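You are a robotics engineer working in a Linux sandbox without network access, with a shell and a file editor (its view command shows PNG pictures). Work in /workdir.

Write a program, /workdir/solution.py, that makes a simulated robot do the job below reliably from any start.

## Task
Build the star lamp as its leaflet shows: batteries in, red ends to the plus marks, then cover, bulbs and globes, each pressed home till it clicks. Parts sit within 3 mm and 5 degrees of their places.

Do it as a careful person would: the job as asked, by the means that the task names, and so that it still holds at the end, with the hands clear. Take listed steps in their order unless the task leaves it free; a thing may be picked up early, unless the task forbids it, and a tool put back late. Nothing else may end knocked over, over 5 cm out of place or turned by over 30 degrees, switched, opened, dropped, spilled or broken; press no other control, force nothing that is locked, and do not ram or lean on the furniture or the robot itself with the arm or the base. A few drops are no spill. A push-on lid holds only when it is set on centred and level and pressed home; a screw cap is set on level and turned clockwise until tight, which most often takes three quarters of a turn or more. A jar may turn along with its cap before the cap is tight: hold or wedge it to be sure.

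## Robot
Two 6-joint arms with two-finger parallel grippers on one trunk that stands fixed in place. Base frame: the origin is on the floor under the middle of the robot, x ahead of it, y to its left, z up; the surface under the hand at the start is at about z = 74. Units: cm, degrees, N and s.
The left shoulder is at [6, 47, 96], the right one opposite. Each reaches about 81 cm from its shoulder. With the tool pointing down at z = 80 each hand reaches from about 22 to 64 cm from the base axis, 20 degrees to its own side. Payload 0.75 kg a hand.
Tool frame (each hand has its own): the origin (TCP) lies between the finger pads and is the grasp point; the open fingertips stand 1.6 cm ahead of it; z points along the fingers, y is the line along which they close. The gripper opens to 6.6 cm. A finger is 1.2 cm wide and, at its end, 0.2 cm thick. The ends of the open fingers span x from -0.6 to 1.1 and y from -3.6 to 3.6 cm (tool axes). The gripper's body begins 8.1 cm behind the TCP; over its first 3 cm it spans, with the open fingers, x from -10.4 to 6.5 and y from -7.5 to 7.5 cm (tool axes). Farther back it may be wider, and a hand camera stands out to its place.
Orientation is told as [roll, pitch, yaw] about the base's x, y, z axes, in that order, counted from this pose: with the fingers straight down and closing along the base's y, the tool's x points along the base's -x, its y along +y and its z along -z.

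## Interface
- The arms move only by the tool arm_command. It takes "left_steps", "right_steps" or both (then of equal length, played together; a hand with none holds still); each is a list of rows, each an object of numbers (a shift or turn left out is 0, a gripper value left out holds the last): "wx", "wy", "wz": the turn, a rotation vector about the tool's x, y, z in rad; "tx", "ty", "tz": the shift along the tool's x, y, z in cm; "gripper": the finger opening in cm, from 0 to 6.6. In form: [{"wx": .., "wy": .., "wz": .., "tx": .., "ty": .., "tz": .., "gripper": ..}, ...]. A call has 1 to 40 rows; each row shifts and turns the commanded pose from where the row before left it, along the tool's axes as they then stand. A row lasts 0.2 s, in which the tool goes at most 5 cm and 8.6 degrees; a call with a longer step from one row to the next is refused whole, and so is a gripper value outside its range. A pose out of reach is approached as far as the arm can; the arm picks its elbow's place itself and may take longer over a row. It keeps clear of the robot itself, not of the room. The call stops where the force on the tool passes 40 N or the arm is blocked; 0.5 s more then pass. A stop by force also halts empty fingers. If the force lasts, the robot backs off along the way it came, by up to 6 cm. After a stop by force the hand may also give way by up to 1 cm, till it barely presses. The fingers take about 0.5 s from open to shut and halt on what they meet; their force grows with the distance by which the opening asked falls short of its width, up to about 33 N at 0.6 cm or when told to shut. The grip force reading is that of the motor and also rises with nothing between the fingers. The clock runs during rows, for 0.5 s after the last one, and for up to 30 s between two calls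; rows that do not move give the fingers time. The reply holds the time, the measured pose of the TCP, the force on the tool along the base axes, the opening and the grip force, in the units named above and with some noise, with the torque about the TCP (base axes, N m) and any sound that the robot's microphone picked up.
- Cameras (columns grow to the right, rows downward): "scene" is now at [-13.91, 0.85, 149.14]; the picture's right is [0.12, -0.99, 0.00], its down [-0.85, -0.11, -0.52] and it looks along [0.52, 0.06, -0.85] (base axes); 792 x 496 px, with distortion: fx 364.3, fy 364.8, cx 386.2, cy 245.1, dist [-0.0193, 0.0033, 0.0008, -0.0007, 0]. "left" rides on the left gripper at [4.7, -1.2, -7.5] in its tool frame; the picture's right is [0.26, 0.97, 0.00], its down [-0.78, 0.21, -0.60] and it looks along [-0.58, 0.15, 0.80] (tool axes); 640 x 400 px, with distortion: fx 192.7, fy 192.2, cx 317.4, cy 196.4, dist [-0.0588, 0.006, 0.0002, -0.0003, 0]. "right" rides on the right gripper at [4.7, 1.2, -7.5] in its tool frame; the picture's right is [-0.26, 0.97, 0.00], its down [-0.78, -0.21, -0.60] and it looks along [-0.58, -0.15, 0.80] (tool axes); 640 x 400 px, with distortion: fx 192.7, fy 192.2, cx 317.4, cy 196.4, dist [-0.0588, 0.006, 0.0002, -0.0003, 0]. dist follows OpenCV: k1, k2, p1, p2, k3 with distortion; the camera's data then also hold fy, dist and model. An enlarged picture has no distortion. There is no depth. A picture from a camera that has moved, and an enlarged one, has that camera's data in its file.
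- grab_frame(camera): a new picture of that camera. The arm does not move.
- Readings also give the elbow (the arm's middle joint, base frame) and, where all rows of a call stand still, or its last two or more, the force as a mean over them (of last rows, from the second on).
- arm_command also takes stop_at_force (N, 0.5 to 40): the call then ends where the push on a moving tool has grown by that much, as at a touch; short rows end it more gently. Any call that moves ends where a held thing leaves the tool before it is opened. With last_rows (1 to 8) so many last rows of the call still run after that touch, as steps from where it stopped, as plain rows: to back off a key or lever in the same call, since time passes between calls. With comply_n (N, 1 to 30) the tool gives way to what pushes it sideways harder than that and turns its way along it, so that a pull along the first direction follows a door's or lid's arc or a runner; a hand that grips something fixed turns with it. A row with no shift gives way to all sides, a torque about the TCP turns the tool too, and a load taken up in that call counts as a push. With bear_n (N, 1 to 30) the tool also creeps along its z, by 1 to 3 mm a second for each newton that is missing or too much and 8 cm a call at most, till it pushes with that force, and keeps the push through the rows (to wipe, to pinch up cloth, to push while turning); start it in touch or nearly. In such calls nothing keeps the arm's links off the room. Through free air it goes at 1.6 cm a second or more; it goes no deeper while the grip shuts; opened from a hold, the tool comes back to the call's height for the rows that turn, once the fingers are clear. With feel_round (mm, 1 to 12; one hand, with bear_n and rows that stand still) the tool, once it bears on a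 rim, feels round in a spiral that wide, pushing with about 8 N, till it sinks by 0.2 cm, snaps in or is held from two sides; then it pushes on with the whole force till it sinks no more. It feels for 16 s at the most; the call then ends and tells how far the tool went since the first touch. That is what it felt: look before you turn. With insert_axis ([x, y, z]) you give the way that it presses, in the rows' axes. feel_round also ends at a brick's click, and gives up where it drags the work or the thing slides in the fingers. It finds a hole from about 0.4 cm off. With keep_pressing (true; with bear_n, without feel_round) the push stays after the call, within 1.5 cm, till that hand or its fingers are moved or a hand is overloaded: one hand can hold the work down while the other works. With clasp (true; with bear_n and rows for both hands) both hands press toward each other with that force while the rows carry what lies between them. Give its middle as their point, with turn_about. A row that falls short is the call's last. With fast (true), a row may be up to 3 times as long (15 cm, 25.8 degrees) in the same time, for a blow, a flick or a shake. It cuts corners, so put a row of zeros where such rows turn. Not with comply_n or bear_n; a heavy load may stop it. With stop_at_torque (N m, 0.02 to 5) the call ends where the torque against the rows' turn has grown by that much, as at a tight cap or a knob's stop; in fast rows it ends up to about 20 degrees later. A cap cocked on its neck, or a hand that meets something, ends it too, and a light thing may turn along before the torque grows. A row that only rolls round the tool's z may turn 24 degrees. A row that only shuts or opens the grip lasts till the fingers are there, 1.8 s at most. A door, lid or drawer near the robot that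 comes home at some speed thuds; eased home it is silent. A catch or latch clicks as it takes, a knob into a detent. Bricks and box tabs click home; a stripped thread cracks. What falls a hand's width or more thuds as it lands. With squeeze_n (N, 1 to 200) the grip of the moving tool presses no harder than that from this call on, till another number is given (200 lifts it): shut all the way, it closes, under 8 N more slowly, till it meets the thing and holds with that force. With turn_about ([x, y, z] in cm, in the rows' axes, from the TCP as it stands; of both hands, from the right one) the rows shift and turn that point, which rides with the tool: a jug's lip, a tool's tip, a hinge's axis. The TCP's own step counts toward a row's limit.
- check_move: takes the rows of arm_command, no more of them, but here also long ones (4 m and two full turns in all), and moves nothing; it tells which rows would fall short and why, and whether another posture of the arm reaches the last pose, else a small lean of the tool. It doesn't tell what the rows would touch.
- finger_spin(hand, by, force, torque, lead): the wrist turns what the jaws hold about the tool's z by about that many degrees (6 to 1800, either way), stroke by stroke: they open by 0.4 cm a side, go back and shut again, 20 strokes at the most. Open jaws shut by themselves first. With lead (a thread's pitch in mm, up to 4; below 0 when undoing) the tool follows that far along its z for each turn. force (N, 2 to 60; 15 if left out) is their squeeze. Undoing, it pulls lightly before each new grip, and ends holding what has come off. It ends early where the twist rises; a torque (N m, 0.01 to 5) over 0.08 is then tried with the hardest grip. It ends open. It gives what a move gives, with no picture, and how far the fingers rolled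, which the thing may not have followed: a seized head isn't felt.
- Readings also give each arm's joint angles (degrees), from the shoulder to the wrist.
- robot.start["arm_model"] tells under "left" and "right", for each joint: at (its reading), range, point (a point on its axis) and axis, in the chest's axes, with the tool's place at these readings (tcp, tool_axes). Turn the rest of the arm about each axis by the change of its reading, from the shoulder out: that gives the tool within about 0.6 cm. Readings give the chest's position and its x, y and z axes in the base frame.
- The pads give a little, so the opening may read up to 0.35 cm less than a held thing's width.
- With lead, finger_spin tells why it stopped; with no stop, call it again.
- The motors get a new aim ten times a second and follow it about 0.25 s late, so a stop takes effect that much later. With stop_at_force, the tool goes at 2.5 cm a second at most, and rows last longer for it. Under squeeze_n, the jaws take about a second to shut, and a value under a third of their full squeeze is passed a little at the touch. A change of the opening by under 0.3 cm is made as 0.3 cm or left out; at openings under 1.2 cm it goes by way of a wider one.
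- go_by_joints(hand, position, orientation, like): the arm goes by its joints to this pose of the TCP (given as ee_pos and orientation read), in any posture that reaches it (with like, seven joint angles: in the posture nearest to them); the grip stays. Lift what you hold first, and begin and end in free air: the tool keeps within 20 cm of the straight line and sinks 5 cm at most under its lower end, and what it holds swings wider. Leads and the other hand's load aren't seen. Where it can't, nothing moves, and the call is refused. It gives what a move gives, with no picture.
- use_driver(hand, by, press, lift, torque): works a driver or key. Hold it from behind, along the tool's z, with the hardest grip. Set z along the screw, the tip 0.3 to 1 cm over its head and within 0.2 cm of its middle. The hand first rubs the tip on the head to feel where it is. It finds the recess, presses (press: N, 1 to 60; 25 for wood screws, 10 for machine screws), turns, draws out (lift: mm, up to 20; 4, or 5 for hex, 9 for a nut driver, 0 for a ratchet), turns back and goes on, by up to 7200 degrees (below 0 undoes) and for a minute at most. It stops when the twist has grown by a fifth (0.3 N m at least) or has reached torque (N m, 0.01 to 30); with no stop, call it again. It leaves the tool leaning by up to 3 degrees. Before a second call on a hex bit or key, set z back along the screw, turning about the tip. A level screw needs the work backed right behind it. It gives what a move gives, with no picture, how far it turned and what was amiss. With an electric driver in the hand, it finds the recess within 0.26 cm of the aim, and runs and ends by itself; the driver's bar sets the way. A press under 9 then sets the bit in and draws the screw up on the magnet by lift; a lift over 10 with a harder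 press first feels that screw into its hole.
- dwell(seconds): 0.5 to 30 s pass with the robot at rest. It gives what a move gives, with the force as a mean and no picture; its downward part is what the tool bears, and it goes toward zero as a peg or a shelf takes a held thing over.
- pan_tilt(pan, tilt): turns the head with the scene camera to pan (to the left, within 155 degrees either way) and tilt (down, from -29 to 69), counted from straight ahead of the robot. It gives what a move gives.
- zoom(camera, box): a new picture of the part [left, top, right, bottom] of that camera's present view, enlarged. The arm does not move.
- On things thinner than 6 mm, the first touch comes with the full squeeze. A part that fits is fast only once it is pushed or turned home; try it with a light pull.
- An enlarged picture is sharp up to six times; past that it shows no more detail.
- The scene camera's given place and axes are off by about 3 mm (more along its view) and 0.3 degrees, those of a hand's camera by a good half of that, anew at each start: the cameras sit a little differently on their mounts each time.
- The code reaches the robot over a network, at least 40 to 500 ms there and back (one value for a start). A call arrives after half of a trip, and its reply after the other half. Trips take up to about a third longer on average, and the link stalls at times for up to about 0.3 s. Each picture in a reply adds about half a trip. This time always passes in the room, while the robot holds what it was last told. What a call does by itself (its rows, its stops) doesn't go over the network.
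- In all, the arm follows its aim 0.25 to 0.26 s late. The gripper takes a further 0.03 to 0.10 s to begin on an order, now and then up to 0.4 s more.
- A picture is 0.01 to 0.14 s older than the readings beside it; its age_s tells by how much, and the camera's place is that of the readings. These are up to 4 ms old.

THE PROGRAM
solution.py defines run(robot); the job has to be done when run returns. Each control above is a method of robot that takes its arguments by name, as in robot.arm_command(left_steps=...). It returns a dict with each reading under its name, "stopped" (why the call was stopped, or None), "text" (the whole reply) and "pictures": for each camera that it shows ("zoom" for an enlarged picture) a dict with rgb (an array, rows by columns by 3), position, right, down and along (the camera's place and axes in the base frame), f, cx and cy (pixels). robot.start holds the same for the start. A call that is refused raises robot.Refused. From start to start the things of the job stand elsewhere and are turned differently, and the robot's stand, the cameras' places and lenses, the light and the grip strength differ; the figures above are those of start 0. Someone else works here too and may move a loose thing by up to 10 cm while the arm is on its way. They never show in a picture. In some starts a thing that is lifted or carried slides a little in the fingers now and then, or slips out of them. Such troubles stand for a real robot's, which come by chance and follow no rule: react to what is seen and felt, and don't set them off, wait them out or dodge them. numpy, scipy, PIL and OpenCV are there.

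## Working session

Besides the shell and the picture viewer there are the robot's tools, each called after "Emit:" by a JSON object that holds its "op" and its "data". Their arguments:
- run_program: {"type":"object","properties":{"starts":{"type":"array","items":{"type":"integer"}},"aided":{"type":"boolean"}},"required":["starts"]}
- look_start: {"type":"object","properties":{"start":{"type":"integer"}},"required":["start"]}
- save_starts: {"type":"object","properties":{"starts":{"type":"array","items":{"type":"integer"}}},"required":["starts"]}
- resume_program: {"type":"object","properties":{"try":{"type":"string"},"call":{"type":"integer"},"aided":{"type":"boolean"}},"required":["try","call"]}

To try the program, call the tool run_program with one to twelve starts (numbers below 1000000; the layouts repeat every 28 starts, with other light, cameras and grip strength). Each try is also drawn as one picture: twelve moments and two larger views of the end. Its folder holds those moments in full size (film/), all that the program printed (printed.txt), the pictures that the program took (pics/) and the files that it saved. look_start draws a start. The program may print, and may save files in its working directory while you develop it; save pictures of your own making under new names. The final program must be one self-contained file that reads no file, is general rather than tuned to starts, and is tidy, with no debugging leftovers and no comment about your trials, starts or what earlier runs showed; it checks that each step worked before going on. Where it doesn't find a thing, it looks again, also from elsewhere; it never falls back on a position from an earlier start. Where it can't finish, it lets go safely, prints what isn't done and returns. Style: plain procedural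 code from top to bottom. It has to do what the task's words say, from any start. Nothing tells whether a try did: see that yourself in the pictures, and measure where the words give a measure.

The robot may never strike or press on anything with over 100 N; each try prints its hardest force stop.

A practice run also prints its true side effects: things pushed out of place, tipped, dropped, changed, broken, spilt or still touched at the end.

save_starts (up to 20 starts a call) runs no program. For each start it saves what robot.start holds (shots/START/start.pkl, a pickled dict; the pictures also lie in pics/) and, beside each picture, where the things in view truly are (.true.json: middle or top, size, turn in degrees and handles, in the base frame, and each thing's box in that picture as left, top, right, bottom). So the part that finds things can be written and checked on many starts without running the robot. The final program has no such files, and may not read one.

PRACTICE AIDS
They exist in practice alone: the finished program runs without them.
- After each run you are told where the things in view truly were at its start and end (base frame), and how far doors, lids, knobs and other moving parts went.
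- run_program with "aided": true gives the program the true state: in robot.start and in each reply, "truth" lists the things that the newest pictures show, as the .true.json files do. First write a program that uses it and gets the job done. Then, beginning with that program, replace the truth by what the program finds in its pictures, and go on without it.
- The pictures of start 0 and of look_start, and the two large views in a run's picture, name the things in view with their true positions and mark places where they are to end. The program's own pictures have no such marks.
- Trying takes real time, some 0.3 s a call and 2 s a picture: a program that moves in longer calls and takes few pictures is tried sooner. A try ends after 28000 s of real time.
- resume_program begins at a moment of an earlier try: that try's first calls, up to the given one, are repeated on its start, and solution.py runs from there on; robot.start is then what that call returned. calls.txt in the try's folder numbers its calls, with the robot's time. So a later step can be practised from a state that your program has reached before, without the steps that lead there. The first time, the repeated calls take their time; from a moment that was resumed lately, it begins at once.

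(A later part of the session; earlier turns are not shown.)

```bash
cd /workdir; cat dev/src/50_terrain.py dev/src/60_star.py dev/src/62_survey.py
```

```text
# ---------------------------------------------------------------- keeping clear

CELL, ORIGIN, CELLS = 0.2, np.array([0.0, -70.0]), (500, 700)
MARGINS = (0.0, 0.2, 0.4, 0.8, 1.6)
BODY = np.array([[x, y, -7.3] for x in (-3, 0, 3) for y in np.linspace(-7.5, 7.5, 9)]
                + [[x, y, z] for x in (4.8, 6.5) for y in (-3.3, -1.1, 1.1, 3.3) for z in (-7.2, -10)]
                + [[x, y, -8.3] for x in (-5, -7, -9, -10.6) for y in (-2.2, 0, 2.2)]
                + [[x, y, -12] for x in (-10.6, -3, 3) for y in ((-2.2, 2.2) if x < -3 else (-7.5, 7.5))])


def hand_points(width):
    sections = np.array([finger_section(z, width) for z in (1.6, 1.1, 0.5, -0.3, -1.2, -2.2, -3.4, -4.6, -6)])
    finger = np.hstack([sections, (sections[:, :2] + sections[:, 2:]) / 2]).reshape(-1, 3)
    return np.vstack([finger, finger * [1, -1, 1], BODY])


def surface_height(points):
    """The height of the table, the board or the star's face under these points."""
    on_board = (np.abs(apply(inv(world.board), points)[..., :2]) < BOARD[0, :2]).all(-1)
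    on_star = (apply(inv(world.star), points) @ FLANKS.T > FLANKS[0] @ CORNERS[0])
    on_star = ~(on_star[..., ::2] & on_star[..., 1::2]).any(-1)
    return world.board[2, 3] + np.where(on_star, STAR_HEIGHT, -BOARD_HEIGHT * ~on_board)


def filled_cells(corners):
    cells = np.round((np.asarray(corners)[:, :2] - ORIGIN) / CELL).astype(np.int32)[:, ::-1]
    return cv2.fillPoly(np.zeros(CELLS, np.uint8), [np.ascontiguousarray(cells)], 1) > 0


def paint(heights, corners, top):
    np.maximum(heights, np.float32(top), out=heights, where=filled_cells(corners))


def paint_solid(heights, points):
    paint(heights, cv2.convexHull(points[:, :2].astype(np.float32))[:, 0], points[:, 2].max())


def terrain(without=(), star=True):
    """Height maps of everything on the table, grown sideways by each of the margins."""
    heights = np.full(CELLS, world.board[2, 3] - BOARD_HEIGHT, np.float32)
    for solid in [BOARD, LEAFLET] + STANDS + PIPS:
        paint_solid(heights, apply(world.board, solid))
    if star:
        paint(heights, apply(world.star, CORNERS), world.star[2, 3])
        heights[filled_cells(apply(world.star, BAY))] = world.star[2, 3] - BAY_DEPTH
        for i in range(10):
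            rim = np.vstack([CORNERS[[i, i - 1]], FACE[[i, i - 1]]]) + UP * RIM_HEIGHT
            paint_solid(heights, apply(world.star, rim))
        for socket in SOCKETS:
            paint_solid(heights, apply(world.star, SOCKET + socket))
    for part in world.parts + (fitted_parts() if star else []):
        if not any(part is other for other in without):
            for solid in part.kind.solids:
                paint_solid(heights, apply(part.pose, solid))
    sizes = [2 * round(margin / CELL) + 1 for margin in MARGINS]
    return np.stack([cv2.dilate(heights, cv2.getStructuringElement(cv2.MORPH_ELLIPSE, (n, n))) for n in sizes], -1)


def headroom(maps, points):
    cells = np.clip(np.nan_to_num((points[..., :2] - ORIGIN) / CELL + 0.5).astype(int), 0, np.array(CELLS) - 1)
    return points[..., 2:] - maps[cells[..., 0], cells[..., 1]]


def clearance(maps, points):
    """About how far each point is from the nearest thing; below 0 inside it."""
    return np.minimum(headroom(maps, points), MARGINS).max(-1)


def travel(arm, goal, grip=None, pace=1.0):
    """Goes to these joint angles, with the shoulder lifting the hand just clear of what lies between."""
    points = hand_points(max(arm.width, grip or 0))
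    if arm.held:
        points = np.vstack([points, apply(arm.held.in_hand, arm.held.kind.solids[0])])
    maps, path = terrain(), np.array([arm.q] + sweep(arm, arm.q, goal, pace))
    lift, rows = np.zeros(len(path)), np.arange(len(path))
    for _ in range(4):
        poses = forward(arm, path - np.outer(lift, SHOULDER) + joint_errors(arm))
        lack = np.maximum(2.0 - headroom(maps, apply(poses, points))[..., -1].min(1), 0)
        lift += lack / np.maximum(norm(poses[:, :2, 3] - arm.shoulder[:2], axis=1), 30)
        lift = (lift - 0.025 * np.abs(rows[:, None] - rows)).max(1)
    high = path - np.outer(lift, SHOULDER)
    rise = sweep(arm, path[0], high[0], 0.5) if lift[0] > 0.02 else []
    fall = sweep(arm, high[-1], goal, 0.5) if lift[-1] > 0.002 else []
    follow(arm, rise + list(high[1:]) + fall, grip)


def park(arm):
    if not arm.parked:
        travel(arm, np.array([8, -8, 98, 0, 75, 0]) * DEG * arm.mirror)
        arm.parked = True


def use(arm):
    """Makes room for this arm."""
    for other in world.arms:
        if other is not arm:
            park(other)
    arm.parked = False


# ---------------------------------------------------------------- the star, and calibrating on it

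VIEWING = np.array([[20, 24, 98, -65, 27, -76], [17, 60, 33, -39, 95, 31],
                    [-16, 16, 106, 66, 34, -1], [-23, 43, 62, 54, 59, 123]]) * DEG


def doubt_star(shift, angle):
    world.doubt[STAR, STAR] += variances(shift, shift, 0, 0, 0, angle)


def learn(effect, spread, seen, left):
    """A Kalman step: something that the errors shift by effect, within spread, was seen off by so much, within left."""
    gain = world.doubt @ effect.T @ inv(spread)
    world.errors += gain @ seen
    world.doubt -= gain @ (spread - left) @ gain.T
    world.star, world.errors[STAR] = nudged(world.star, world.errors[STAR]), 0
    world.board[2, 3] = world.star[2, 3] - STAR_HEIGHT


def see_star(picture, needed=0.5):
    """Fits the star to a picture, and learns from it about the arm, the camera and the star's place.

    Returns the star's pose in the camera's frame, or None if it is not there.
    """
    camera, star = eye(picture), world.star
    hidden = picture.hidden + [apply(inv(camera) @ part.pose, solid) for part in fitted_parts()
                               for solid in part.kind.solids if part.kind is BULB or part.kind is GLOBE]
    picture = Record(**{**vars(picture), "hidden": hidden})
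    effect = slope(lambda x: difference(camera @ inv(eye(picture, world.errors + x)) @ nudged(star, x[STAR]), star),
                   np.zeros(len(world.errors)))
    lever = slope(lambda x: difference(nudged(camera, x) @ inv(camera) @ star, star), np.zeros(6))
    wobble = variances([0.06] * 3, [0.2 * DEG] * 3) * (1 if picture.arm else 0.03)
    spread = effect @ world.doubt @ effect.T + lever @ wobble @ lever.T
    values, axes = np.linalg.eigh(spread * np.outer(*[[1, 1, 1, 10, 10, 10]] * 2))
    strides = [axes[:, k] * np.sqrt(values[k]) / [1, 1, 1, 10, 10, 10] for k in (5, 4, 3)]
    reach = np.clip(2.5 * np.sqrt(values[5]) * picture.f / norm(star[:3, 3] - camera[:3, 3]), 8, 28)
    best = None
    for start in [None] + [stride * size for size in (1, -1, 2, -2) for stride in strides]:
        result = fit([(picture, camera)], star_edges, lambda x: nudged(star, x), 4 * spread, reach, start)
        best = result if best is None or result.count > best.count else best
        if best.share > 0.8:
            break
    if best.share < needed or best.count < 40:
        return None
    learn(effect, spread, best.x, inv(inv(best.spread) + 0.75 * inv(spread)))
    return inv(camera) @ best.pose


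def spot_star(picture):
    """The likeliest pose of the star: where a bright face lies within a dark rim of its shape."""
    height = world.star[2, 3] + RIM_HEIGHT / 2
    x, y = np.mgrid[15:90:CELL, -50:50:CELL]
    plan = colours_at(picture, pixels(picture, apply(inv(eye(picture)), np.dstack([x, y, x * 0 + height]))))
    found = []
    for angle in np.arange(-36, 36, 4) * DEG:
        bands = [cv2.fillPoly(np.zeros((131, 131), np.float32),
                              [np.round(apply(turn(2, angle), CORNERS * size)[:, 1::-1] / CELL + 65).astype(np.int32)], 1)
                 for size in (1.0, 0.93, 0.89, 0.8)]
        rim, face = bands[0] - bands[1], bands[2] - bands[3]
        match = cv2.matchTemplate(np.log(plan[..., 2] + 30), face / face.sum() - rim / rim.sum(), cv2.TM_CCORR)
        cell = np.unravel_index(np.argmax(match), match.shape)
        middle = tuple(np.add(cell, 65))
        found.append((match[cell], frame((x[middle], y[middle], world.star[2, 3])) @ turn(2, angle)))
    return max(found, key=lambda item: item[0])[1]


def find_star():
    """Looks all over the table for the star, with both arms out of the way."""
    for arm in world.arms:
        park(arm)
    for span in (110, 80):
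        spotted = spot_star(look(at=(52, 0, world.star[2, 3]), span=span))
        picture = look(at=spotted[:3, 3], span=45)
        poses = spotted @ turn(2, np.arange(5) * 72 * DEG)
        if world.filled["cover"]:
            poses = [min(poses, key=lambda pose: norm(difference(pose, world.star)[3:]))]
        best = max((fit([(picture, eye(picture))], star_edges, lambda x: nudged(pose, np.r_[x[:3], 0, 0, x[3]]),
                        variances(1, 1, 1, 0.1), 16) for pose in poses), key=lambda result: result.count)
        if best.share > 0.5:
            middle = pixels(picture, apply(inv(eye(picture)), best.pose[:3, 3]))
            world.star = frame(on_level(picture, middle, world.star[2, 3])[0], best.pose[:3, :3])
            doubt_star(1.5, 3 * DEG)
            if see_star(picture) is not None:
                return
    raise Setback("the star is not to be seen")


def find_fingers(arm):
    """Learns where the camera sits from how it sees its own fingertips."""
    picture = look(arm, tool(arm)[:3, 3] + tool(arm)[:3, 2], 11)
    result = fit([(picture, eye_in_hand(picture))], finger_edges, frame, variances([0.3] * 3), 24)
    if result.share > 0.6:
        shift = slice(arm.slot.start + 6, arm.slot.start + 9)
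        world.errors[shift] -= result.x
        world.doubt[shift, shift] = variances([0.05] * 3)


def calibrate(arm):
    """Views the star from several postures, which shows how far the joints' readings are off."""
    use(arm)
    views = 0
    for attempt, posture in enumerate(np.vstack([VIEWING, VIEWING])):
        way = world.star[:2, 3] - arm.shoulder[:2]
        travel(arm, posture * arm.mirror + np.eye(6)[0] * np.arctan2(way[1], way[0]), 4.0)
        if attempt == 0:
            find_fingers(arm)
        if see_star(hide_fingers(look(arm)), 0.6) is not None:
            views += 1
        else:
            find_star()
            use(arm)
        if views == len(VIEWING):
            arm.calibrated = True
            return
    raise Setback(f"the {arm.side} camera does not make out the star")


def wake(robot):
    world.robot, world.clicks, world.pops, world.parts = robot, 0, 0, []
    world.attempt, world.failures = None, []
    world.filled = {"battery": [], "cover": [], "bulb": [], "globe": []}
    world.board = frame((60, 0, 74 + BOARD_HEIGHT))
    world.star = raised(world.board, STAR_HEIGHT)
    own = [2.5 * DEG] * 6 + [0.2] * 3 + [0.2 * DEG] * 3
    world.errors = np.zeros(36)
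    world.doubt = variances(own, own, [0.4] * 3, [0.35 * DEG] * 3, 0, 0, 0.25, 0.05 * DEG, 0.05 * DEG, 0)
    world.arms = [Record(side=side, slot=slice(12 * i, 12 * i + 12), mirror=np.array([sign, 1, 1, sign, 1, sign]),
                         shoulder=np.add(robot.start["chest position"], robot.start["arm_model"][side]["point"][1]),
                         bias=np.zeros(6), held=None, parked=False, calibrated=False)
                  for i, (side, sign) in enumerate((("left", 1), ("right", -1)))]
    take_readings(robot.start)
    world.lenses = {name: Record(f=data["f"], cx=data["cx"], cy=data["cy"], size=data["rgb"].shape[1::-1],
                                 pose=camera_pose(data)) for name, data in robot.start["pictures"].items()}
    for arm in world.arms:
        arm.aim, arm.mount = arm.q, inv(arm.read) @ world.lenses[arm.side].pose
    robot.pan_tilt(pan=0, tilt=45)
    look()



# ---------------------------------------------------------------- finding the loose parts

def find_board(pictures):
    """Fits the board, and levels the scene camera by it."""
    views = [(picture, eye(picture)) for picture in pictures]
    under_star = frame((*world.star[:2, 3], world.board[2, 3]))
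    starts = [world.board] + [frame((x, y, 0)) @ under_star for x in (1, 5, 9, -3) for y in (0, 5, -5)]
    for start in starts:
        result = fit(views, board_edges, lambda x: nudged(start, x), variances(3, 3, 0.3, 0.01, 0.01, 0.05), 28)
        if result.share > 0.6:
            break
    else:
        raise Setback("the board is not to be seen")
    seen = inv(views[0][1]) @ result.pose
    effect = slope(lambda x: difference(nudged(result.pose, x[STAR] * np.eye(6)[2]),
                                        eye(pictures[0], world.errors + x) @ seen)[2:5], np.zeros(len(world.errors)))
    noise = variances(0.1, 0.05 * DEG, 0.05 * DEG)
    spread = effect @ world.doubt @ effect.T + noise
    learn(effect, spread, result.x[2:5], 0)
    seen = eye(pictures[0]) @ seen
    world.board = frame((*seen[:2, 3], world.board[2, 3])) @ turn(2, np.arctan2(seen[1, 0], seen[0, 0]))


def leant(kind, pose):
    """A level pose let down on what lies beneath it, which may be a step."""
    points = kind.underside @ pose[:3, :3].T
    points = points[points[:, 2] < points[:, 2].min() + (0.45 if kind is COVER else 0.01)]
    floor = surface_height(pose[:3, 3] + points) - points[:, 2]
    spots = np.vstack([np.c_[np.ones(len(points)), points[:, 1] + a, b - points[:, 0]]
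                       for a in (-0.02, 0.02) for b in (-0.02, 0.02)])
    height, *lean = linprog([1, 0, 0], -spots, -np.tile(floor, 4), bounds=[(None, None), (-0.4, 0.4), (-0.4, 0.4)]).x
    return nudged(pose, np.r_[0, 0, height - pose[2, 3], lean, 0])


def lying_at(picture, uv, kind, rest):
    """The pose of a part that rests in this way and has its mark at that pixel."""
    mark, lift = apply(rest, kind.mark), -apply(rest, kind.underside)[:, 2].min()
    for level in world.board[2, 3] + np.array([STAR_HEIGHT, 0, -BOARD_HEIGHT]):
        pose = frame(on_level(picture, uv, level + lift + mark[2])[0] - mark) @ rest
        if surface_height(pose[:3, 3] + SPOKES * 0.6).max() > level - 0.1:
            break
    if (kind is BATTERY or kind is COVER) and np.ptp(surface_height(apply(pose, kind.underside))) > 0.1:
        for _ in range(3):
            pose = leant(kind, frame(on_level(picture, uv, apply(pose, kind.mark)[2])[0] - mark) @ rest)
    return pose


def fit_part(picture, kind, pose, spread, reach, camera=None):
    """Fits a part from that pose; spread gives how far it may shift along, and turn about, the pose's outer axes."""
    return fit([(picture, eye(picture) if camera is None else camera)], kind.edges, lambda x: nudged(pose, x),
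               spread, reach)


def blot(mask, picture, solid, margin=2):
    points = apply(inv(eye(picture)), solid)
    if points[:, 2].min() > 1:
        hull = cv2.convexHull(np.clip(pixels(picture, points), -9999, 9999).astype(np.int32))
        cv2.polylines(cv2.fillPoly(mask, [hull], 0), [hull], True, 0, 2 * margin)


def spot_parts(picture, kind):
    """All the loose parts of a kind in a picture, each with how well it fits."""
    mask, found = kind.hue(channels(picture.image)).astype(np.float32), []
    walls = [np.vstack([CORNERS[[i, i - 1]] - UP * STAR_HEIGHT, CORNERS[[i, i - 1]] + UP * RIM_HEIGHT,
                        FACE[[i, i - 1]], FACE[[i, i - 1]] + UP * RIM_HEIGHT]) for i in range(10)]
    for solid in ([apply(world.board, LEAFLET), apply(world.star, BAY)] + [apply(world.star, wall) for wall in walls]
                  + [apply(part.pose, solid) for part in fitted_parts() if part.kind is kind for solid in kind.solids]):
        blot(mask, picture, solid)
    for arm in world.arms:
        if arm.held:
            blot(mask, picture, apply(tool(arm) @ arm.held.in_hand, 2 * np.vstack(arm.held.kind.solids)))
    middle = on_level(picture, np.divide(picture.size, 2), world.board[2, 3])[0]
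    scale = picture.f / norm(middle - eye(picture)[:3, 3])
    for _ in range(len(kind.seats) + 4):
        _, strength, _, uv = cv2.minMaxLoc(cv2.GaussianBlur(mask, (0, 0), kind.blur * scale))
        if strength < 0.3:
            break
        cv2.circle(mask, uv, int(1.5 * kind.blur * scale), 0, -1)
        tries = [(fit_part(picture, kind, lying_at(picture, uv, kind, rest), variances(0.5, 0.5, 0.02, 0.01, 0.01, 0.3),
                           1.2 * kind.blur * scale), rest) for rest in kind.rests]
        result, rest = max(tries, key=lambda item: item[0].share + 0.1 * item[1][2, 2])
        uv = pixels(picture, apply(inv(eye(picture)) @ result.pose, kind.mark))
        pose = lying_at(picture, uv, kind, turn(2, result.x[5]) @ rest)
        lean = 0.01 if np.allclose(pose[2, :3], rest[2, :3]) else 0.08
        result = fit_part(picture, kind, pose, variances(0.4, 0.4, 2 * lean, lean, lean, 0.15), 6)
        whole = in_view(picture, pixels(picture, apply(inv(eye(picture)) @ result.pose, np.vstack(kind.solids)))).mean()
        if result.share > 0.55 and whole > 0.6:
            found.append(Record(kind=kind, pose=result.pose, score=result.share * whole))
            for solid in kind.solids:
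                blot(mask, picture, apply(result.pose, solid))
    return found


def unseen(kind):
    held = [arm for arm in world.arms if arm.held and arm.held.kind is kind]
    return len(empty_seats(kind)) - len(loose_parts(kind)) - len(held)


def gather(pictures):
    """Adds the parts in these pictures to those that are known, up to the number that should be loose."""
    for kind in KINDS:
        found = [part for picture in pictures for part in spot_parts(picture, kind)]
        for part in sorted(found, key=lambda part: -part.score):
            if unseen(kind) > 0 and all(norm(part.pose[:3, 3] - other.pose[:3, 3]) > kind.blur + 0.6
                                        for other in loose_parts(kind)):
                world.parts.append(part)


def read_marks():
    """Turns each battery's seat so that its red end lies toward the red plus mark."""
    picture = look(at=world.star[:3, 3], span=20)
    for i, seat in enumerate(BATTERY.seats):
        marks = [apply(inv(eye(picture)) @ world.star, SPOKES * 0.15 + (seat[0, 3], y, 0)) for y in (-3.9, 3.9)]
        redness = [(channels(colours_at(picture, pixels(picture, mark))) @ REDDISH).max() for mark in marks]
        BATTERY.seats[i] = frame(seat[:3, 3]) @ turn(2, (np.argmax(redness) - 0.5) * np.pi) @ LYING


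def survey():
    """Finds the star, the board and the loose parts afresh."""
    find_star()
    tiles = [look(at=(x, y, world.board[2, 3]), span=60) for y in (-24, 24) for x in (33, 62)]
    find_board(tiles)
    world.parts = []
    gather(tiles)


def search(kind):
    """Looks farther afield, then from the hands, which see behind the star and close to the robot."""
    level = world.board[2, 3]
    survey()
    for x, y in ((45, 0), (70, 0), (30, 45), (30, -45), (65, 45), (65, -45)):
        if not loose_parts(kind):
            gather([look(at=(x, y, level), span=45)])
    for spot in (world.star[:3, 3], (24, 0, level), (24, 22, level), (24, -22, level), (62, 24, level), (62, -24, level)):
        for arm in world.arms:
            way = np.subtract(spot, arm.shoulder)
            if not loose_parts(kind) and spot[1] * arm.shoulder[1] > -500:
                lean = np.clip((norm(way[:2]) - 35) * 1.2, 0, 45) * DEG
                pose = frame(spot) @ turn(2, np.arctan2(way[1], way[0])) @ turn(1, np.pi - lean) @ frame((-4, 0, -16))
                use(arm)
                reach_over(arm, pose, OPEN)
                gather([hide_fingers(look(arm, spot, 36))])
    if not loose_parts(kind):
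        raise Setback(f"no loose {kind.name} is to be seen")
```

```bash
cd /workdir; cat dev/src/70_plan.py dev/hooks.py dev/build.sh dev/lg.sh dev/off.py dev/sub.py; ls runs | tail -20
```

```text
# ---------------------------------------------------------------- choosing how to take and to place

HOVER = 4.0
LENS = np.array([4.7, 0, -7.5])


def strain(arm, poses):
    """How awkward these tool poses are for the arm; infinite where it cannot take them."""
    q = joints_for(arm, poses)
    room = np.minimum(q - LOWEST, HIGHEST - q) / (np.array([10, 8, 16, 25, 22, 15]) * DEG)
    return np.where((room > 0).all(-1), 2 * (np.maximum(1 - room, 0) ** 2).sum(-1), np.inf)


def crowding(maps, poses, opening):
    """How badly the hand lacks room in these poses, which it reaches straight from above."""
    points = hand_points(opening)
    wanted = np.interp(points[:, 2], [-7, -1, 1.6], [1.3, 0.6, 0.4])
    lack = np.maximum(wanted - clearance(maps, apply(poses, points) + 0.3 * UP), 0).max(-1)
    return np.where(lack < 0.7, 20 * lack ** 2, np.inf)


def misgivings(poses):
    """Extra costs for tool poses like those at which something has failed."""
    return sum(2 * np.exp(-((poses - failed) ** 2 * [4, 4, 4, 0.2]).sum((-1, -2))) for failed in world.failures)


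def hand_costs(maps, poses, openings, arms):
    """The costs of tool poses (grips by spins) for each arm."""
    costs = np.full((len(arms),) + poses.shape[:2], np.inf)
    level = (poses[..., 2, 2] < -0.45) & (np.abs(poses[..., 2, 1]) < 0.3)
    for opening in set(openings):
        chosen = level & (np.array(openings) == opening)[:, None]
        reach = np.array([np.maximum(strain(arm, poses[chosen]), strain(arm, raised(poses[chosen], HOVER))) for arm in arms])
        some = np.isfinite(reach).any(0)
        reach[:, some] += crowding(maps, poses[chosen][some], opening)
        costs[:, chosen] = reach + 10 * poses[chosen][:, 2, 1] ** 2 + misgivings(poses[chosen])
    return costs


def tool_poses(kind, pose, grips):
    return pose @ kind.spins @ np.array([grip.pose for grip in grips])[:, None]


def resting_costs(maps, kind, pose):
    """The costs of taking a part from that pose or of leaving it there, by arm, grip and spin."""
    costs = hand_costs(maps, tool_poses(kind, pose, kind.grips), [grip.opening for grip in kind.grips], world.arms)
    return costs + np.array([grip.cost for grip in kind.grips])[:, None]


def seating_costs(maps, kind, seat, grips, arms):
    """The same for setting it into the star, of which the camera should see much, and from above."""
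    poses = tool_poses(kind, raised(world.star @ kind.seats[seat], 0.6 * (kind is BATTERY)), grips)
    costs = hand_costs(maps, poses, [grip.width + 0.4 for grip in grips], arms)
    steepness = -(poses[..., :3, :3] @ unit(UP - LENS))[..., 2]
    rays = unit(apply(inv(raised(poses, kind.entry + 1.5)), apply(world.star, np.vstack([CORNERS, SOCKETS]))) - LENS)
    aside, ahead = np.abs(rays[..., 1]), np.arctan2(-rays[..., 0], rays[..., 2])
    shown = ((aside < 0.8) & (ahead > -12 * DEG) & (ahead < (20 + 20 * aside) * DEG)).sum(-1)
    return (costs + 8 * np.maximum(0.8 - steepness, 0) + 0.2 * np.maximum(7 - shown, 0)
            + np.where([[grip.fits] for grip in grips], 0, np.inf))


def hardship(maps, kind, seat):
    """The cost of the easiest way into a seat."""
    return seating_costs(maps, kind, seat, kind.grips, world.arms).min()


def star_goal():
    """A place nearby, with a clear way to it, at which the star's empty seats are much easier to reach; or None."""
    def worst(star):
        world.star = star
        maps = terrain()
        return min(max(hardship(maps, kind, seat) for kind in KINDS for seat in empty_seats(kind)), 12)

    star, maps = world.star, terrain(star=False)
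    best, goal = worst(star) - 1, None
    foot = apply(star, np.linspace(CORNERS, np.roll(CORNERS, 1, 0), 12).reshape(-1, 3)) - (STAR_HEIGHT - 0.1) * UP
    for shift in turn(2, np.array([0, 25, -25, 50, -50, 80, -80]) * DEG)[:, :3, 0] * -4.4 if best > 1.2 else []:
        room = min(headroom(maps, foot + shift * share)[:, 3].min() for share in (0.3, 0.6, 1))
        on_board = np.abs(apply(inv(world.board) @ frame(shift) @ star, SOCKETS)[:, :2]) < BOARD[0, :2] - 0.5
        if room > 0 and on_board.all() and worst(frame(shift) @ star) < best:
            best, goal = worst(world.star) - 0.3, world.star
    world.star = star
    return goal


def stopovers(maps, kind):
    """Poses in which a part can rest on the table, with room round it."""
    spots = np.array([(x, y, world.board[2, 3] - BOARD_HEIGHT) for x in (30, 34, 38) for y in range(-36, 37, 4)])
    around = spots[:, None] + lathe([(0, 0.1), (2, 0.1), (3.6, 0.1)], 12)
    spots = spots[headroom(maps, around)[..., -1].min(1) > 0]
    spots = [min(spots, key=lambda spot: norm(spot[:2] - (34, y))) for y in (0, 16, -16, 30) if len(spots)]
    return [frame(spot - UP * apply(rest, kind.underside)[:, 2].min()) @ rest
            for spot in spots for rest in (kind.rests[:1] if kind is GLOBE else kind.rests)]


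def choose(kind):
    """The best next move with a loose part of that kind: into the star, or else to where it is easier to take."""
    maps = terrain()
    seating = np.array([seating_costs(maps, kind, seat, kind.grips, world.arms).min(-1) for seat in empty_seats(kind)])
    hardness = np.minimum(seating.min((1, 2)), 5)
    seating = (seating - 0.5 * hardness[:, None, None]).min(0)
    moves, parts = [], loose_parts(kind)
    takes = [resting_costs(terrain([part]), kind, part.pose) for part in parts]

    def offer(after, stopover):
        for part, costs in zip(parts, takes):
            totals = costs + after[..., None]
            arm, grip, spin = np.unravel_index(np.argmin(totals), totals.shape)
            moves.append(Record(cost=totals.min(), part=part, arm=world.arms[arm], grip=kind.grips[grip],
                                hold=kind.spins[spin] @ kind.grips[grip].pose, stopover=stopover))

    offer(seating, None)
    if min(move.cost for move in moves) > 4:
        for pose in stopovers(maps, kind):
            costs = resting_costs(maps, kind, pose).min(-1)
            offer(costs + (costs + seating).min() + 2, pose)
    return min(moves, key=lambda move: move.cost)

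import pickle,time,copy
np.set_printoptions(precision=2,suppress=True,linewidth=170)
LOG=open('log.txt','w');PICS=[]
def note(*a):
    __import__('builtins').print('%5.0f'%getattr(world,'t',0),*a,file=LOG,flush=True)
_take=take_readings
def take_readings(reply):
    world.t=reply['time_s'];world.reply=reply
    for a in world.arms: a.moment=reply[a.side+'_moment']
    extra={k:v for k,v in reply.items() if 'sound' in k or 'hear' in k}
    if reply['stopped'] or extra or 'click' in reply['text'].lower(): note('!!',reply['stopped'],extra,[l for l in reply['text'].split('\n') if not l.startswith(('left_','right_','chest','head','time','left joints','right joints'))])
    return _take(reply)
_look=look
def look(arm=None,at=None,span=None):
    z=world.robot.zoom
    def zz(**k): world.pic=z(**k);return world.pic
    real=world.robot;world.robot=Record(zoom=zz)
    try: p=_look(arm,at,span)
    finally: world.robot=real
    rgb=world.pic['pictures']['zoom']['rgb'];p.n=len(PICS);PICS.append(0)
    cv2.imwrite('p%03d.png'%p.n,rgb[...,::-1])
    pickle.dump(dict({k:v for k,v in vars(p).items() if k not in('image','arm')},side=arm and arm.side,errors=world.errors.copy(),eye=eye(p),star=world.star,board=world.board,truth=world.pic.get('truth'),t=world.t,filled=world.filled,call=real.n),open('p%03d.pkl'%p.n,'wb'))
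    return p
_fit=fit
def fit(views,edges,place,spread,reach,start=None):
    r=_fit(views,edges,place,spread,reach,start);world.last=r;return r
_see_star=see_star
def see_star(picture,needed=0.5):
    t=time.process_time();r=_see_star(picture,needed);l=world.last
    note('star p%d'%picture.n,'ok' if r is not None else 'FAIL','%d %.2f'%(l.count,l.share),l.x[:3],l.x[3:]/DEG,'->',untwist(world.star)/[1,1,1,DEG,DEG,DEG],'cpu %.1f'%(time.process_time()-t))
    return r
def ori(az,tilt,roll): return turn(2,az*DEG)@turn(1,(180-tilt)*DEG)@turn(2,roll*DEG)

class Counting:
    def __init__(s,r): s.r=r;s.start=r.start;s.n=0;s.Refused=r.Refused
    def __getattr__(s,k):
        f=getattr(s.r,k)
        def g(**a): s.n+=1;return f(**a)
        return g
class Pk(pickle.Pickler):
    def persistent_id(s,o):
        for k in KINDS:
            if o is k: return k.name
        if o is world.robot: return 'robot'
class Up(pickle.Unpickler):
    def persistent_load(s,i): return world.robot if i=='robot' else [k for k in KINDS if k.name==i][0]
def checkpoint(name,extra=None):
    note('CHECKPOINT',name,'call',world.robot.n)
    Pk(open('cp%d.pkl'%world.robot.n,'wb')).dump(({k:v for k,v in vars(world).items() if k not in('pic','last','reply')},extra))
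def restore(robot,d,n):
    world.robot=Counting(robot);world.robot.n=n;w,extra=Up(open('/workdir/runs/%s/cp%d.pkl'%(d,n),'rb')).load();vars(world).update(w);return extra
_wake=wake
def wake(robot): _wake(Counting(robot))
def D(x): return np.round(x/np.array([1,1,1,DEG,DEG,DEG]),2)
def overlay(p,kind,T,name):
    im=cv2.imread('p%03d.png'%p.n);e=kind.edges(p,T);uv=pixels(p,apply(T,e[0]))
    for u in uv: cv2.circle(im,tuple(np.round(u*8).astype(int).tolist()),9,(255,0,0),-1,cv2.LINE_AA,3)
    cv2.imwrite('o%03d.png'%p.n,im)
_fit_part=fit_part
def fit_part(picture,kind,pose,spread,reach,camera=None):
    r=_fit_part(picture,kind,pose,spread,reach,camera)
    if picture.arm and r.count>getattr(picture,'best',-1):
        picture.best=r.count;overlay(picture,kind,inv(eye(picture) if camera is None else camera)@r.pose,'')
        note(' fit p%d'%picture.n,kind.name,r.count,'%.2f'%r.share,D(r.x),*(['in hand',r.pose[:3,3],r.pose[:3,2]] if camera is not None else []))
    return r
_grasp=grasp
def grasp(arm,pose,grip):
    try: _grasp(arm,pose,grip)
    finally: note(' grasp',arm.side,'off',D(difference(tool(arm),pose)),'width',arm.width,'of',grip.width,'ff',world.reply[arm.side+'_finger_force'])
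_choose=choose
def choose(kind):
    m=_choose(kind);P=m.part.pose@m.hold
    note('PLAN',kind.name,m.part.pose[:3,3],m.arm.side,'stop' if m.stopover is not None else '','call',world.robot.n,'cost %.1f pitch %d tilt %d open %.1f'%(m.cost,round(np.degrees(np.arctan2(m.grip.pose[2,0],-m.grip.pose[2,2]))),round(np.degrees(np.arccos(-P[2,2]))),m.grip.opening));return m
_send=send
def send(arm,aims,grip=None):
    _send(arm,aims,grip)
    Pk(open('cp%d.pkl'%world.robot.n,'wb')).dump(({k:v for k,v in vars(world).items() if k not in('pic','last','reply')},None))

def torques(a):
    J=slope(lambda q:difference(forward(a,q),forward(a,a.q)),a.q);return -J.T@np.r_[a.force,100*np.array(a.moment)]
_lean=lean_on
def lean_on(arm,point,force):
    _lean(arm,point,force);st(arm,'lean %d'%force)
_dip=dip
def dip(arm,point,depth):
    st(arm,'lined');_dip(arm,point,depth);st(arm,'dip')
_insert=insert
def insert(arm,home,offset):
    world.home=home;k=arm.held.kind;n=world.robot.n
    try:
        ok=_insert(arm,home,offset);note('INSERT',k.name,ok,offset,'call',n,arm.side,'tilt %d'%np.degrees(np.arccos(-tool(arm)[2,2])))
        if ok and RESID:
            lean_on(arm,TIP,0);see_held(arm);S=star_near(arm,(world.star@home)[:3,3]);note('RESID',k.name,D(difference(tool(arm)@arm.held.in_hand,S@home)))
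        return ok
    finally: world.home=world.H=None
RESID=False
_print=print
def print(*a): note('PRINT',*a,'call',world.robot.n);_print(*a)
_gather=gather
def gather(p):
    _gather(p);note('parts',[(q.kind.name[:2],q.pose[:2,3].round(1).tolist()) for q in world.parts],'unseen',[unseen(k) for k in KINDS])
_slide=slide_star
def slide_star(g):
    note('SLIDE',world.star[:2,3],g[:2,3]);_slide(g)
_lay=lay_down
def lay_down(a,p):
    q=a.held;_lay(a,p);note('LAID',q.kind.name,q.pose[:3,3])
def st(arm,t):
    if getattr(world,'H',None) is not None and arm.held: note('   ',t,D(difference(tool(arm)@arm.held.in_hand,world.H)),arm.force,arm.width)
_move=move
def move(arm,pose,speed=6.0,grip=None,free=True):
    _move(arm,pose,speed,grip,free)
    if not free: st(arm,'down')
_star_near=star_near
def star_near(arm,at):
    S=_star_near(arm,at)
    if getattr(world,'home',None) is not None: world.H=S@world.home
    return S
#!/bin/bash
cd /workdir; cat dev/src/*.py dev/hooks.py $1 > solution.py; python -m pyflakes solution.py 2>/dev/null | grep -v redefinition; python -c "import ast;ast.parse(open('/workdir/solution.py').read())"
#!/bin/bash
# lg.sh run start from to
awk -v a=${3:-0} -v b=${4:-99999} '$1>=a && $1<=b' /workdir/runs/$(printf %03d $1)_start$2/log.txt | grep -v '^ *[0-9]* star p[0-9]* ok' | sed -E 's/ +/ /g; s/\[ /[/g; s/ \]/]/g; s/!! None .*\[.heard: ([a-z, ]*).\]/HEARD \1/; s/!! stopped.*/STOP/; s/0\.([0-9])/.\1/g' | cut -c1-${5:-150}
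import glob,pickle,sys,time,os
sys.path.insert(0,'/workdir/dev')
for f in sorted(glob.glob('/workdir/dev/src/*.py')): exec(compile(open(f).read(),f,'exec'))
np.set_printoptions(precision=2,suppress=True,linewidth=170)
from mont import mont
world.filled={"battery": [], "cover": [], "bulb": [], "globe": []};world.parts=[];world.failures=[];world.pops=0
if 'fitted_parts' not in globals(): fitted_parts=lambda:[]
world.arms=[Record(side=s,slot=slice(12*i,12*i+12),mirror=np.array([g,1,1,g,1,g]),shoulder=np.array([6,47*g,96.]),bias=np.zeros(6),held=None,parked=True) for i,(s,g) in enumerate((('left',1),('right',-1)))]
def rdir(run,s=None): return glob.glob('/workdir/runs/%03d_start%s'%(run,'*' if s is None else s))[0]
def load(d,n,state=True):
    r=pickle.load(open(d+'/p%03d.pkl'%n,'rb'));rgb=cv2.imread(d+'/p%03d.png'%n)[...,::-1]
    p=Record(**r);p.arm={None:None,'left':world.arms[0],'right':world.arms[1]}[r['side']];p.rgb=rgb;p.hidden=[]
    p.image=cv2.GaussianBlur(rgb.astype(np.float32),(0,0),.8)
    if state:
        world.errors=r['errors'].copy();world.star=r['star'];world.board=r['board']
        if 'filled' in r: world.filled=r['filled']
    return p
def dots(p,T,e,im=None,col=(0,255,0),check=True):
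    im=np.ascontiguousarray(p.rgb[...,::-1]).copy() if im is None else im
    uv=pixels(p,apply(T,e[0]));ok=in_view(p,uv)
    for s in p.hidden: ok&=~covered(p,uv,s,2+p.f/150)
    if not ok.any(): return im
    d,f=find_edges(p,uv[ok],e[1][ok],e[2][ok],3)
    for u,g in zip(uv[ok],f&(np.abs(d)<1.5)): cv2.circle(im,tuple(np.round(u*8).astype(int).tolist()),10,col if g or not check else (0,0,255),-1,cv2.LINE_AA,3)
    return im
class Up(pickle.Unpickler):
    def persistent_load(s,i): return None if i=='robot' else [k for k in KINDS if k.name==i][0]
def cp(d,n): return Up(open(d+'/cp%d.pkl'%n,'rb')).load()[0]
def cps(d): return sorted(int(f.split('cp')[-1][:-4]) for f in glob.glob(d+'/cp*.pkl'))
def sub(f,a,b,n=1):
    import glob
    f=f if '/' in f else glob.glob('/workdir/dev/src/%s*'%f)[0]
    s=open(f).read();assert s.count(a)>=1,(f,a);assert n==0 or s.count(a)==n,(f,a,s.count(a));open(f,'w').write(s.replace(a,b))
022_start16
022_start3
022_start4
022_start5
022_start7
022_start8
023_start4
023_start7
024_start4
025_start0
025_start4
025_start7
025_start8
026_start4
027_start16
027_start17
027_start19
027_start2
027_start3
027_start5
```

```bash
cd /workdir; for s in 2 3 5 16 17 19; do echo "== $s"; grep -E 'INSERT|PRINT|RESID' runs/027_start$s/log.txt | sed -E 's/ +/ /g; s/0\.([0-9])/.\1/g' | awk '{ if ($2=="INSERT") printf "%s:%s%s ", $1, substr($3,1,2), ($4=="True"?"+":"-"); else if ($2=="RESID") {} else printf "[%s %s %s %s %s %s] ", $1,$4,$5,$6,$7,$8 }'; echo; done
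```

```text
== 2
117:ba- 130:ba- 144:ba- [155 the right arm was stopped:] 188:ba- 202:ba- 216:ba- 230:ba- 236:ba- 253:ba- [253 the battery does not go] [262 there is no place to] [266 there is no place to] [270 there is no place to] [274 there is no place to] [278 there is no place to] [281 there is no place to] [285 there is no place to] [289 there is no place to] [293 hands could not be cleared] [293 done: 2 x battery, 1] 
== 3
144:ba+ 201:ba- 214:ba- 224:ba+ 259:co+ 306:bu- 319:bu- 335:bu- 347:bu- 361:bu- 376:bu- [376 the bulb does not go] 410:bu- 422:bu- 436:bu- 449:bu- 455:bu- 468:bu- [468 the bulb does not go] 543:bu- 552:bu+ 590:bu+ [648 the fingers did not get] [666 the bulb is not where] [684 the right arm was stopped:] [703 the fingers did not get] [717 the bulb is not where] [726 the bulb is not where] [775 the bulb is not where] [794 the fingers did not get] [811 the bulb is not where] [822 the bulb is not where] [828 done: 3 x bulb, 5] 
== 5
148:ba- 166:ba- 187:ba- 205:ba- 211:ba- [227 the right arm was stopped:] 255:ba- 271:ba- 286:ba- 301:ba- 318:ba- 336:ba- [336 the battery does not go] 414:ba+ [415 the battery is not in] 488:ba- 503:ba+ 557:ba- 574:ba- 591:ba- 608:ba- 626:ba- 633:ba- [633 the battery does not go] 675:ba- 693:ba- 708:ba- 726:ba- 742:ba- [742 the battery is not in] 816:ba- 827:ba+ 865:co+ 911:bu+ 968:bu- [968 the bulb is not in] 1010:bu- 1027:bu- 1042:bu+ [1044 the bulb is not in] [1052 the left arm was stopped:] [1058 the star is not to] [1058 the star is not to] [1058 the star is not to] [1058 the star is not to] [1058 the star is not to] [1058 the star is not to] [1058 the star is not to] [1058 done: 4 x bulb, 5] 
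== 16
118:ba+ [157 the right arm was stopped:] 190:ba- [190 the battery is not in] 248:ba+ 284:co+ 335:bu- 346:bu+ 385:bu+ 428:bu+ 512:bu- 520:bu+ 600:bu+ 645:gl+ 705:gl+ 752:gl+ 799:gl- [799 the globe is not in] [824 the globe is not in] [883 the globe is not where] [906 the globe is not where] [940 the fingers did not get] [961 the globe is not where] [978 the globe is not where] [981 no hand can take a] [991 the globe is not where] [1012 a straight move is out] [1015 done: 2 x globe. call] 
== 17
[116 the fingers did not get] 182:ba+ [212 the fingers did not get] [254 the battery is not in] 341:ba+ [342 the star is not where] [396 the right arm was stopped:] [404 the right arm was stopped:] [405 the right arm was stopped:] [407 the right arm was stopped:] [408 the right arm was stopped:] [410 the right arm was stopped:] [411 the right arm was stopped:] [413 hands could not be cleared] [413 done: 1 x battery, 1] 
== 19
[144 the fingers did not get] [178 the fingers did not get] 224:ba+ 299:ba+ [391 the left arm was stopped:] [418 the cover is not in] 497:co+ 536:bu+ 579:bu+ 620:bu+ 657:bu+ 700:bu- [712 the left arm was stopped:] [766 no hand can take a] [814 no hand can take a] [860 no hand can take a] [907 no hand can take a] [954 no hand can take a] [1002 no hand can take a] [1048 no hand can take a] [1095 no hand can take a] [1142 no hand can take a] [1151 done: 1 x bulb, 5] 
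```

```bash
cd /workdir; dev/lg.sh 27 3 270 380
```

```text
 274 fit p60 bulb 79 .98 [.76 -.04 .3 -.03 .08 2.56]
 279 grasp left off [.18 -.16 -.04 -.17 -0. .12] width 1.2 of 1.3 ff 33.3
 280 fit p61 bulb 33 .80 [.15 -.03 -.13 -.43 -.18 -.62] in hand [.29 -.03 1.3] [.81 -.01 -.58]
 292 fit p62 bulb 38 .95 [-0. -0. -.01 .04 -.12 .08] in hand [.29 -.04 1.29] [.81 -.01 -.58]
 295 lined [.04 -.16 1.37 .24 -.15 -.03] [-.1, .4, 2.1] 1.2
 297 dip [.01 .1 .66 .89 -.08 .15] [-1.0, 1.4, 5.2] 1.2
 298 lean 5 [-.01 0. .55 .7 .11 -.2] [2.6, -6.9, 6.8] 1.2
 300 lean 11 [-.1 .14 .07 .54 .72 -.17] [1.5, -5.5, 14.7] 1.2
 301 lean 16 [-.08 .16 .06 -.09 .99 -.08] [1.2, -4.6, 23.4] 1.2
 302 lean 20 [-.06 .16 .04 -.5 1.55 -.26] [.1, -4.2, 29.5] 1.2
 303 lean 24 [-.04 .18 .04 -.96 2.02 -.52] [-1.6, -.2, 32.7] 1.2
 304 lean 0 [-.05 .17 .07 -.85 2.23 -.76] [-1.4, 2.4, -.8] 1.2
 306 down [-.11 .23 1.67 -.77 2.18 -.84] [4.5, -11.3, -7.0] 1.2
 306 INSERT bulb False [0. 0. 0.] call 189 left tilt 52
 306 fit p65 bulb 38 .95 [0. .01 0. -0. .33 -0.] in hand [.3 -.03 1.29] [.81 -.01 -.59]
 308 lined [.09 -.19 1.47 .08 -.19 -.03] [-2.8, 11.9, 3.1] 1.2
 310 dip [.01 0. .61 1.28 -.11 -.02] [-2.5, 7.6, 4.9] 1.2
 311 lean 5 [-.07 .04 .13 1.19 .5 -.01] [2.6, -5.4, 5.6] 1.2
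 313 lean 11 [-.05 .04 .1 1.01 .59 .04] [.0, 3.0, 17.2] 1.2
 314 lean 16 [-.02 .03 .07 .3 1.06 .36] [-.1, -2.7, 24.8] 1.2
 315 lean 20 [.02 .03 .08 -.25 1.72 .43] [-1.6, -2.4, 3.2] 1.2
 316 lean 24 [.05 .03 .06 -.89 2.67 .32] [-.9, -4.0, 33.9] 1.2
 318 lean 0 [.01 0. .13 -1.01 2.66 .26] [1.7, .7, -1.3] 1.2
 319 down [.02 -.02 1.65 -.82 2.6 .35] [4.9, -1.5, -6.8] 1.2
 319 INSERT bulb False [0. 0. 0.] call 203 left tilt 51
 319 fit p68 bulb 37 .93 [-.01 -0. .01 .1 .09 .12] in hand [.29 -.03 1.31] [.81 -.01 -.59]
 324 lined [.18 -.15 1.15 .04 .02 -.27] [-4.5, 1.7, 4.0] 1.2
 326 dip [.25 -.06 .72 .51 .15 -.02] [-3.8, 3.3, 4.8] 1.2
 327 lean 5 [.02 .01 .09 .83 .98 -.15] [-1.6, 2.9, 6.8] 1.2
 328 lean 11 [.03 .02 .06 .57 1.26 -.07] [-2.2, 3.6, 18.8] 1.2
 329 lean 16 [.05 .01 .04 .17 1.54 .16] [-2.8, 1.5, 25.0] 1.2
 331 lean 20 [.09 .01 .04 -.44 2.09 .34] [-1.9, -.7, 3.2] 1.2
 332 lean 24 [.11 .01 .03 -1.02 2.84 .42] [-1.9, -1.0, 34.0] 1.2
 333 lean 0 [.08 -.03 .12 -1.18 3.11 .57] [-4.0, 1.7, .0] 1.2
 335 down [.1 -.14 1.66 -1.44 3.12 .5] [3.9, -11.6, -6.2] 1.2
 335 INSERT bulb False [.16 0. 0.] call 216 left tilt 50
 335 fit p71 bulb 37 .93 [-0. 0. .01 .13 .05 .18] in hand [.29 -.03 1.31] [.81 -0. -.59]
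 336 lined [-.06 -.19 1.51 -.03 .28 .27] [-.4, 3.2, 2.5] 1.2
 338 dip [-.06 .04 .7 1.04 -.12 .11] [-1.4, 3.7, 5.4] 1.2
 339 lean 5 [-.02 .02 .24 .9 .39 -.16] [2.8, -4.5, 2.8] 1.2
 340 lean 11 [-.02 .08 .15 .46 .48 -.03] [-1.0, -2.8, 18.1] 1.2
 342 lean 16 [-.01 .08 .14 -.05 .85 -.17] [-1.2, -1.7, 24.5] 1.2
 343 lean 20 [.01 .07 .13 -.46 1.32 -.05] [-.9, -2.9, 29.2] 1.2
 344 lean 24 [.02 .06 .07 -.93 1.79 -.2] [-1.2, 1.2, 33.9] 1.2
 346 lean 0 [.01 .01 .15 -1.07 1.87 -.25] [-2.0, 5.7, -.1] 1.2
 347 down [.01 -.08 1.65 -.86 1.72 -.27] [4.0, -9.6, -7.0] 1.2
 347 INSERT bulb False [-.16 0. 0.] call 232 left tilt 51
 347 fit p74 bulb 36 .92 [-.01 0. .02 .07 -.05 .09] in hand [.3 -.03 1.29] [.81 -0. -.59]
 347 fit p74 bulb 38 .93 [.28 .01 -.18 .08 -.45 .11] in hand [.28 -.02 1.34] [.81 -0. -.59]
 350 lined [.12 -.31 1.34 -.08 -.2 .21] [1.5, -5.6, 1.2] 1.2
 352 dip [.06 -.01 .53 .68 .18 .24] [-.5, .4, 5.2] 1.2
 353 lean 5 [0. .05 .05 .65 .69 .13] [1.0, -7.1, 7.8] 1.2
 354 lean 11 [.03 .06 .03 .15 .97 -.02] [.4, -2.2, 18.8] 1.2
 356 lean 16 [.04 .06 .03 -.39 1.53 -.06] [-.1, -5.3, 23.4] 1.2
 357 lean 20 [.04 .04 .03 -.87 2.2 -.21] [.1, -3.3, 3.2] 1.2
 358 lean 24 [.06 .05 .02 -1.44 2.95 -.53] [.0, -1.7, 33.4] 1.2
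 359 lean 0 [.05 .02 .08 -1.51 3.04 -.51] [-1.1, 5.1, .5] 1.2
 361 down [.04 .06 1.63 -1.46 3.18 -.48] [4.8, -11.8, -6.8] 1.2
 361 INSERT bulb False [.05 -.15 0.] call 244 left tilt 50
 361 fit p77 bulb 39 .93 [.01 -0. -.01 .14 .25 .2] in hand [.28 -.03 1.33] [.81 0. -.59]
 365 lined [.06 .05 1.04 -.03 -.18 .02] [3.1, -11.5, -6.6] 1.2
 367 dip [-.02 .12 .67 .2 .16 -.27] [.0, .5, 3.6] 1.2
 368 lean 5 [-.11 .18 .24 .02 .96 -.43] [2.3, -5.4, 2.7] 1.2
 369 lean 11 [-.13 .22 .05 -.07 1.46 -.61] [.8, -5.2, 16.7] 1.2
 370 lean 16 [-.12 .22 .04 -.5 2.33 -.78] [-.8, -.8, 23.5] 1.2
 372 lean 20 [-.1 .22 .03 -1.07 3.18 -1.] [.2, -4.1, 27.3] 1.2
 373 lean 24 [-.06 .19 .03 -1.8 4.22 -1.27] [1.7, -5.2, 33.1] 1.2
 374 lean 0 [-.09 .17 .05 -1.61 4.44 -1.53] [-1.7, 4.0, -.3] 1.2
 376 down [-.14 .17 1.7 -1.89 4.54 -1.39] [4.8, -1.1, -6.7] 1.2
 376 INSERT bulb False [.05 .15 0.] call 258 left tilt 49
 376 PRINT Setback: the bulb does not go in. call 273
```

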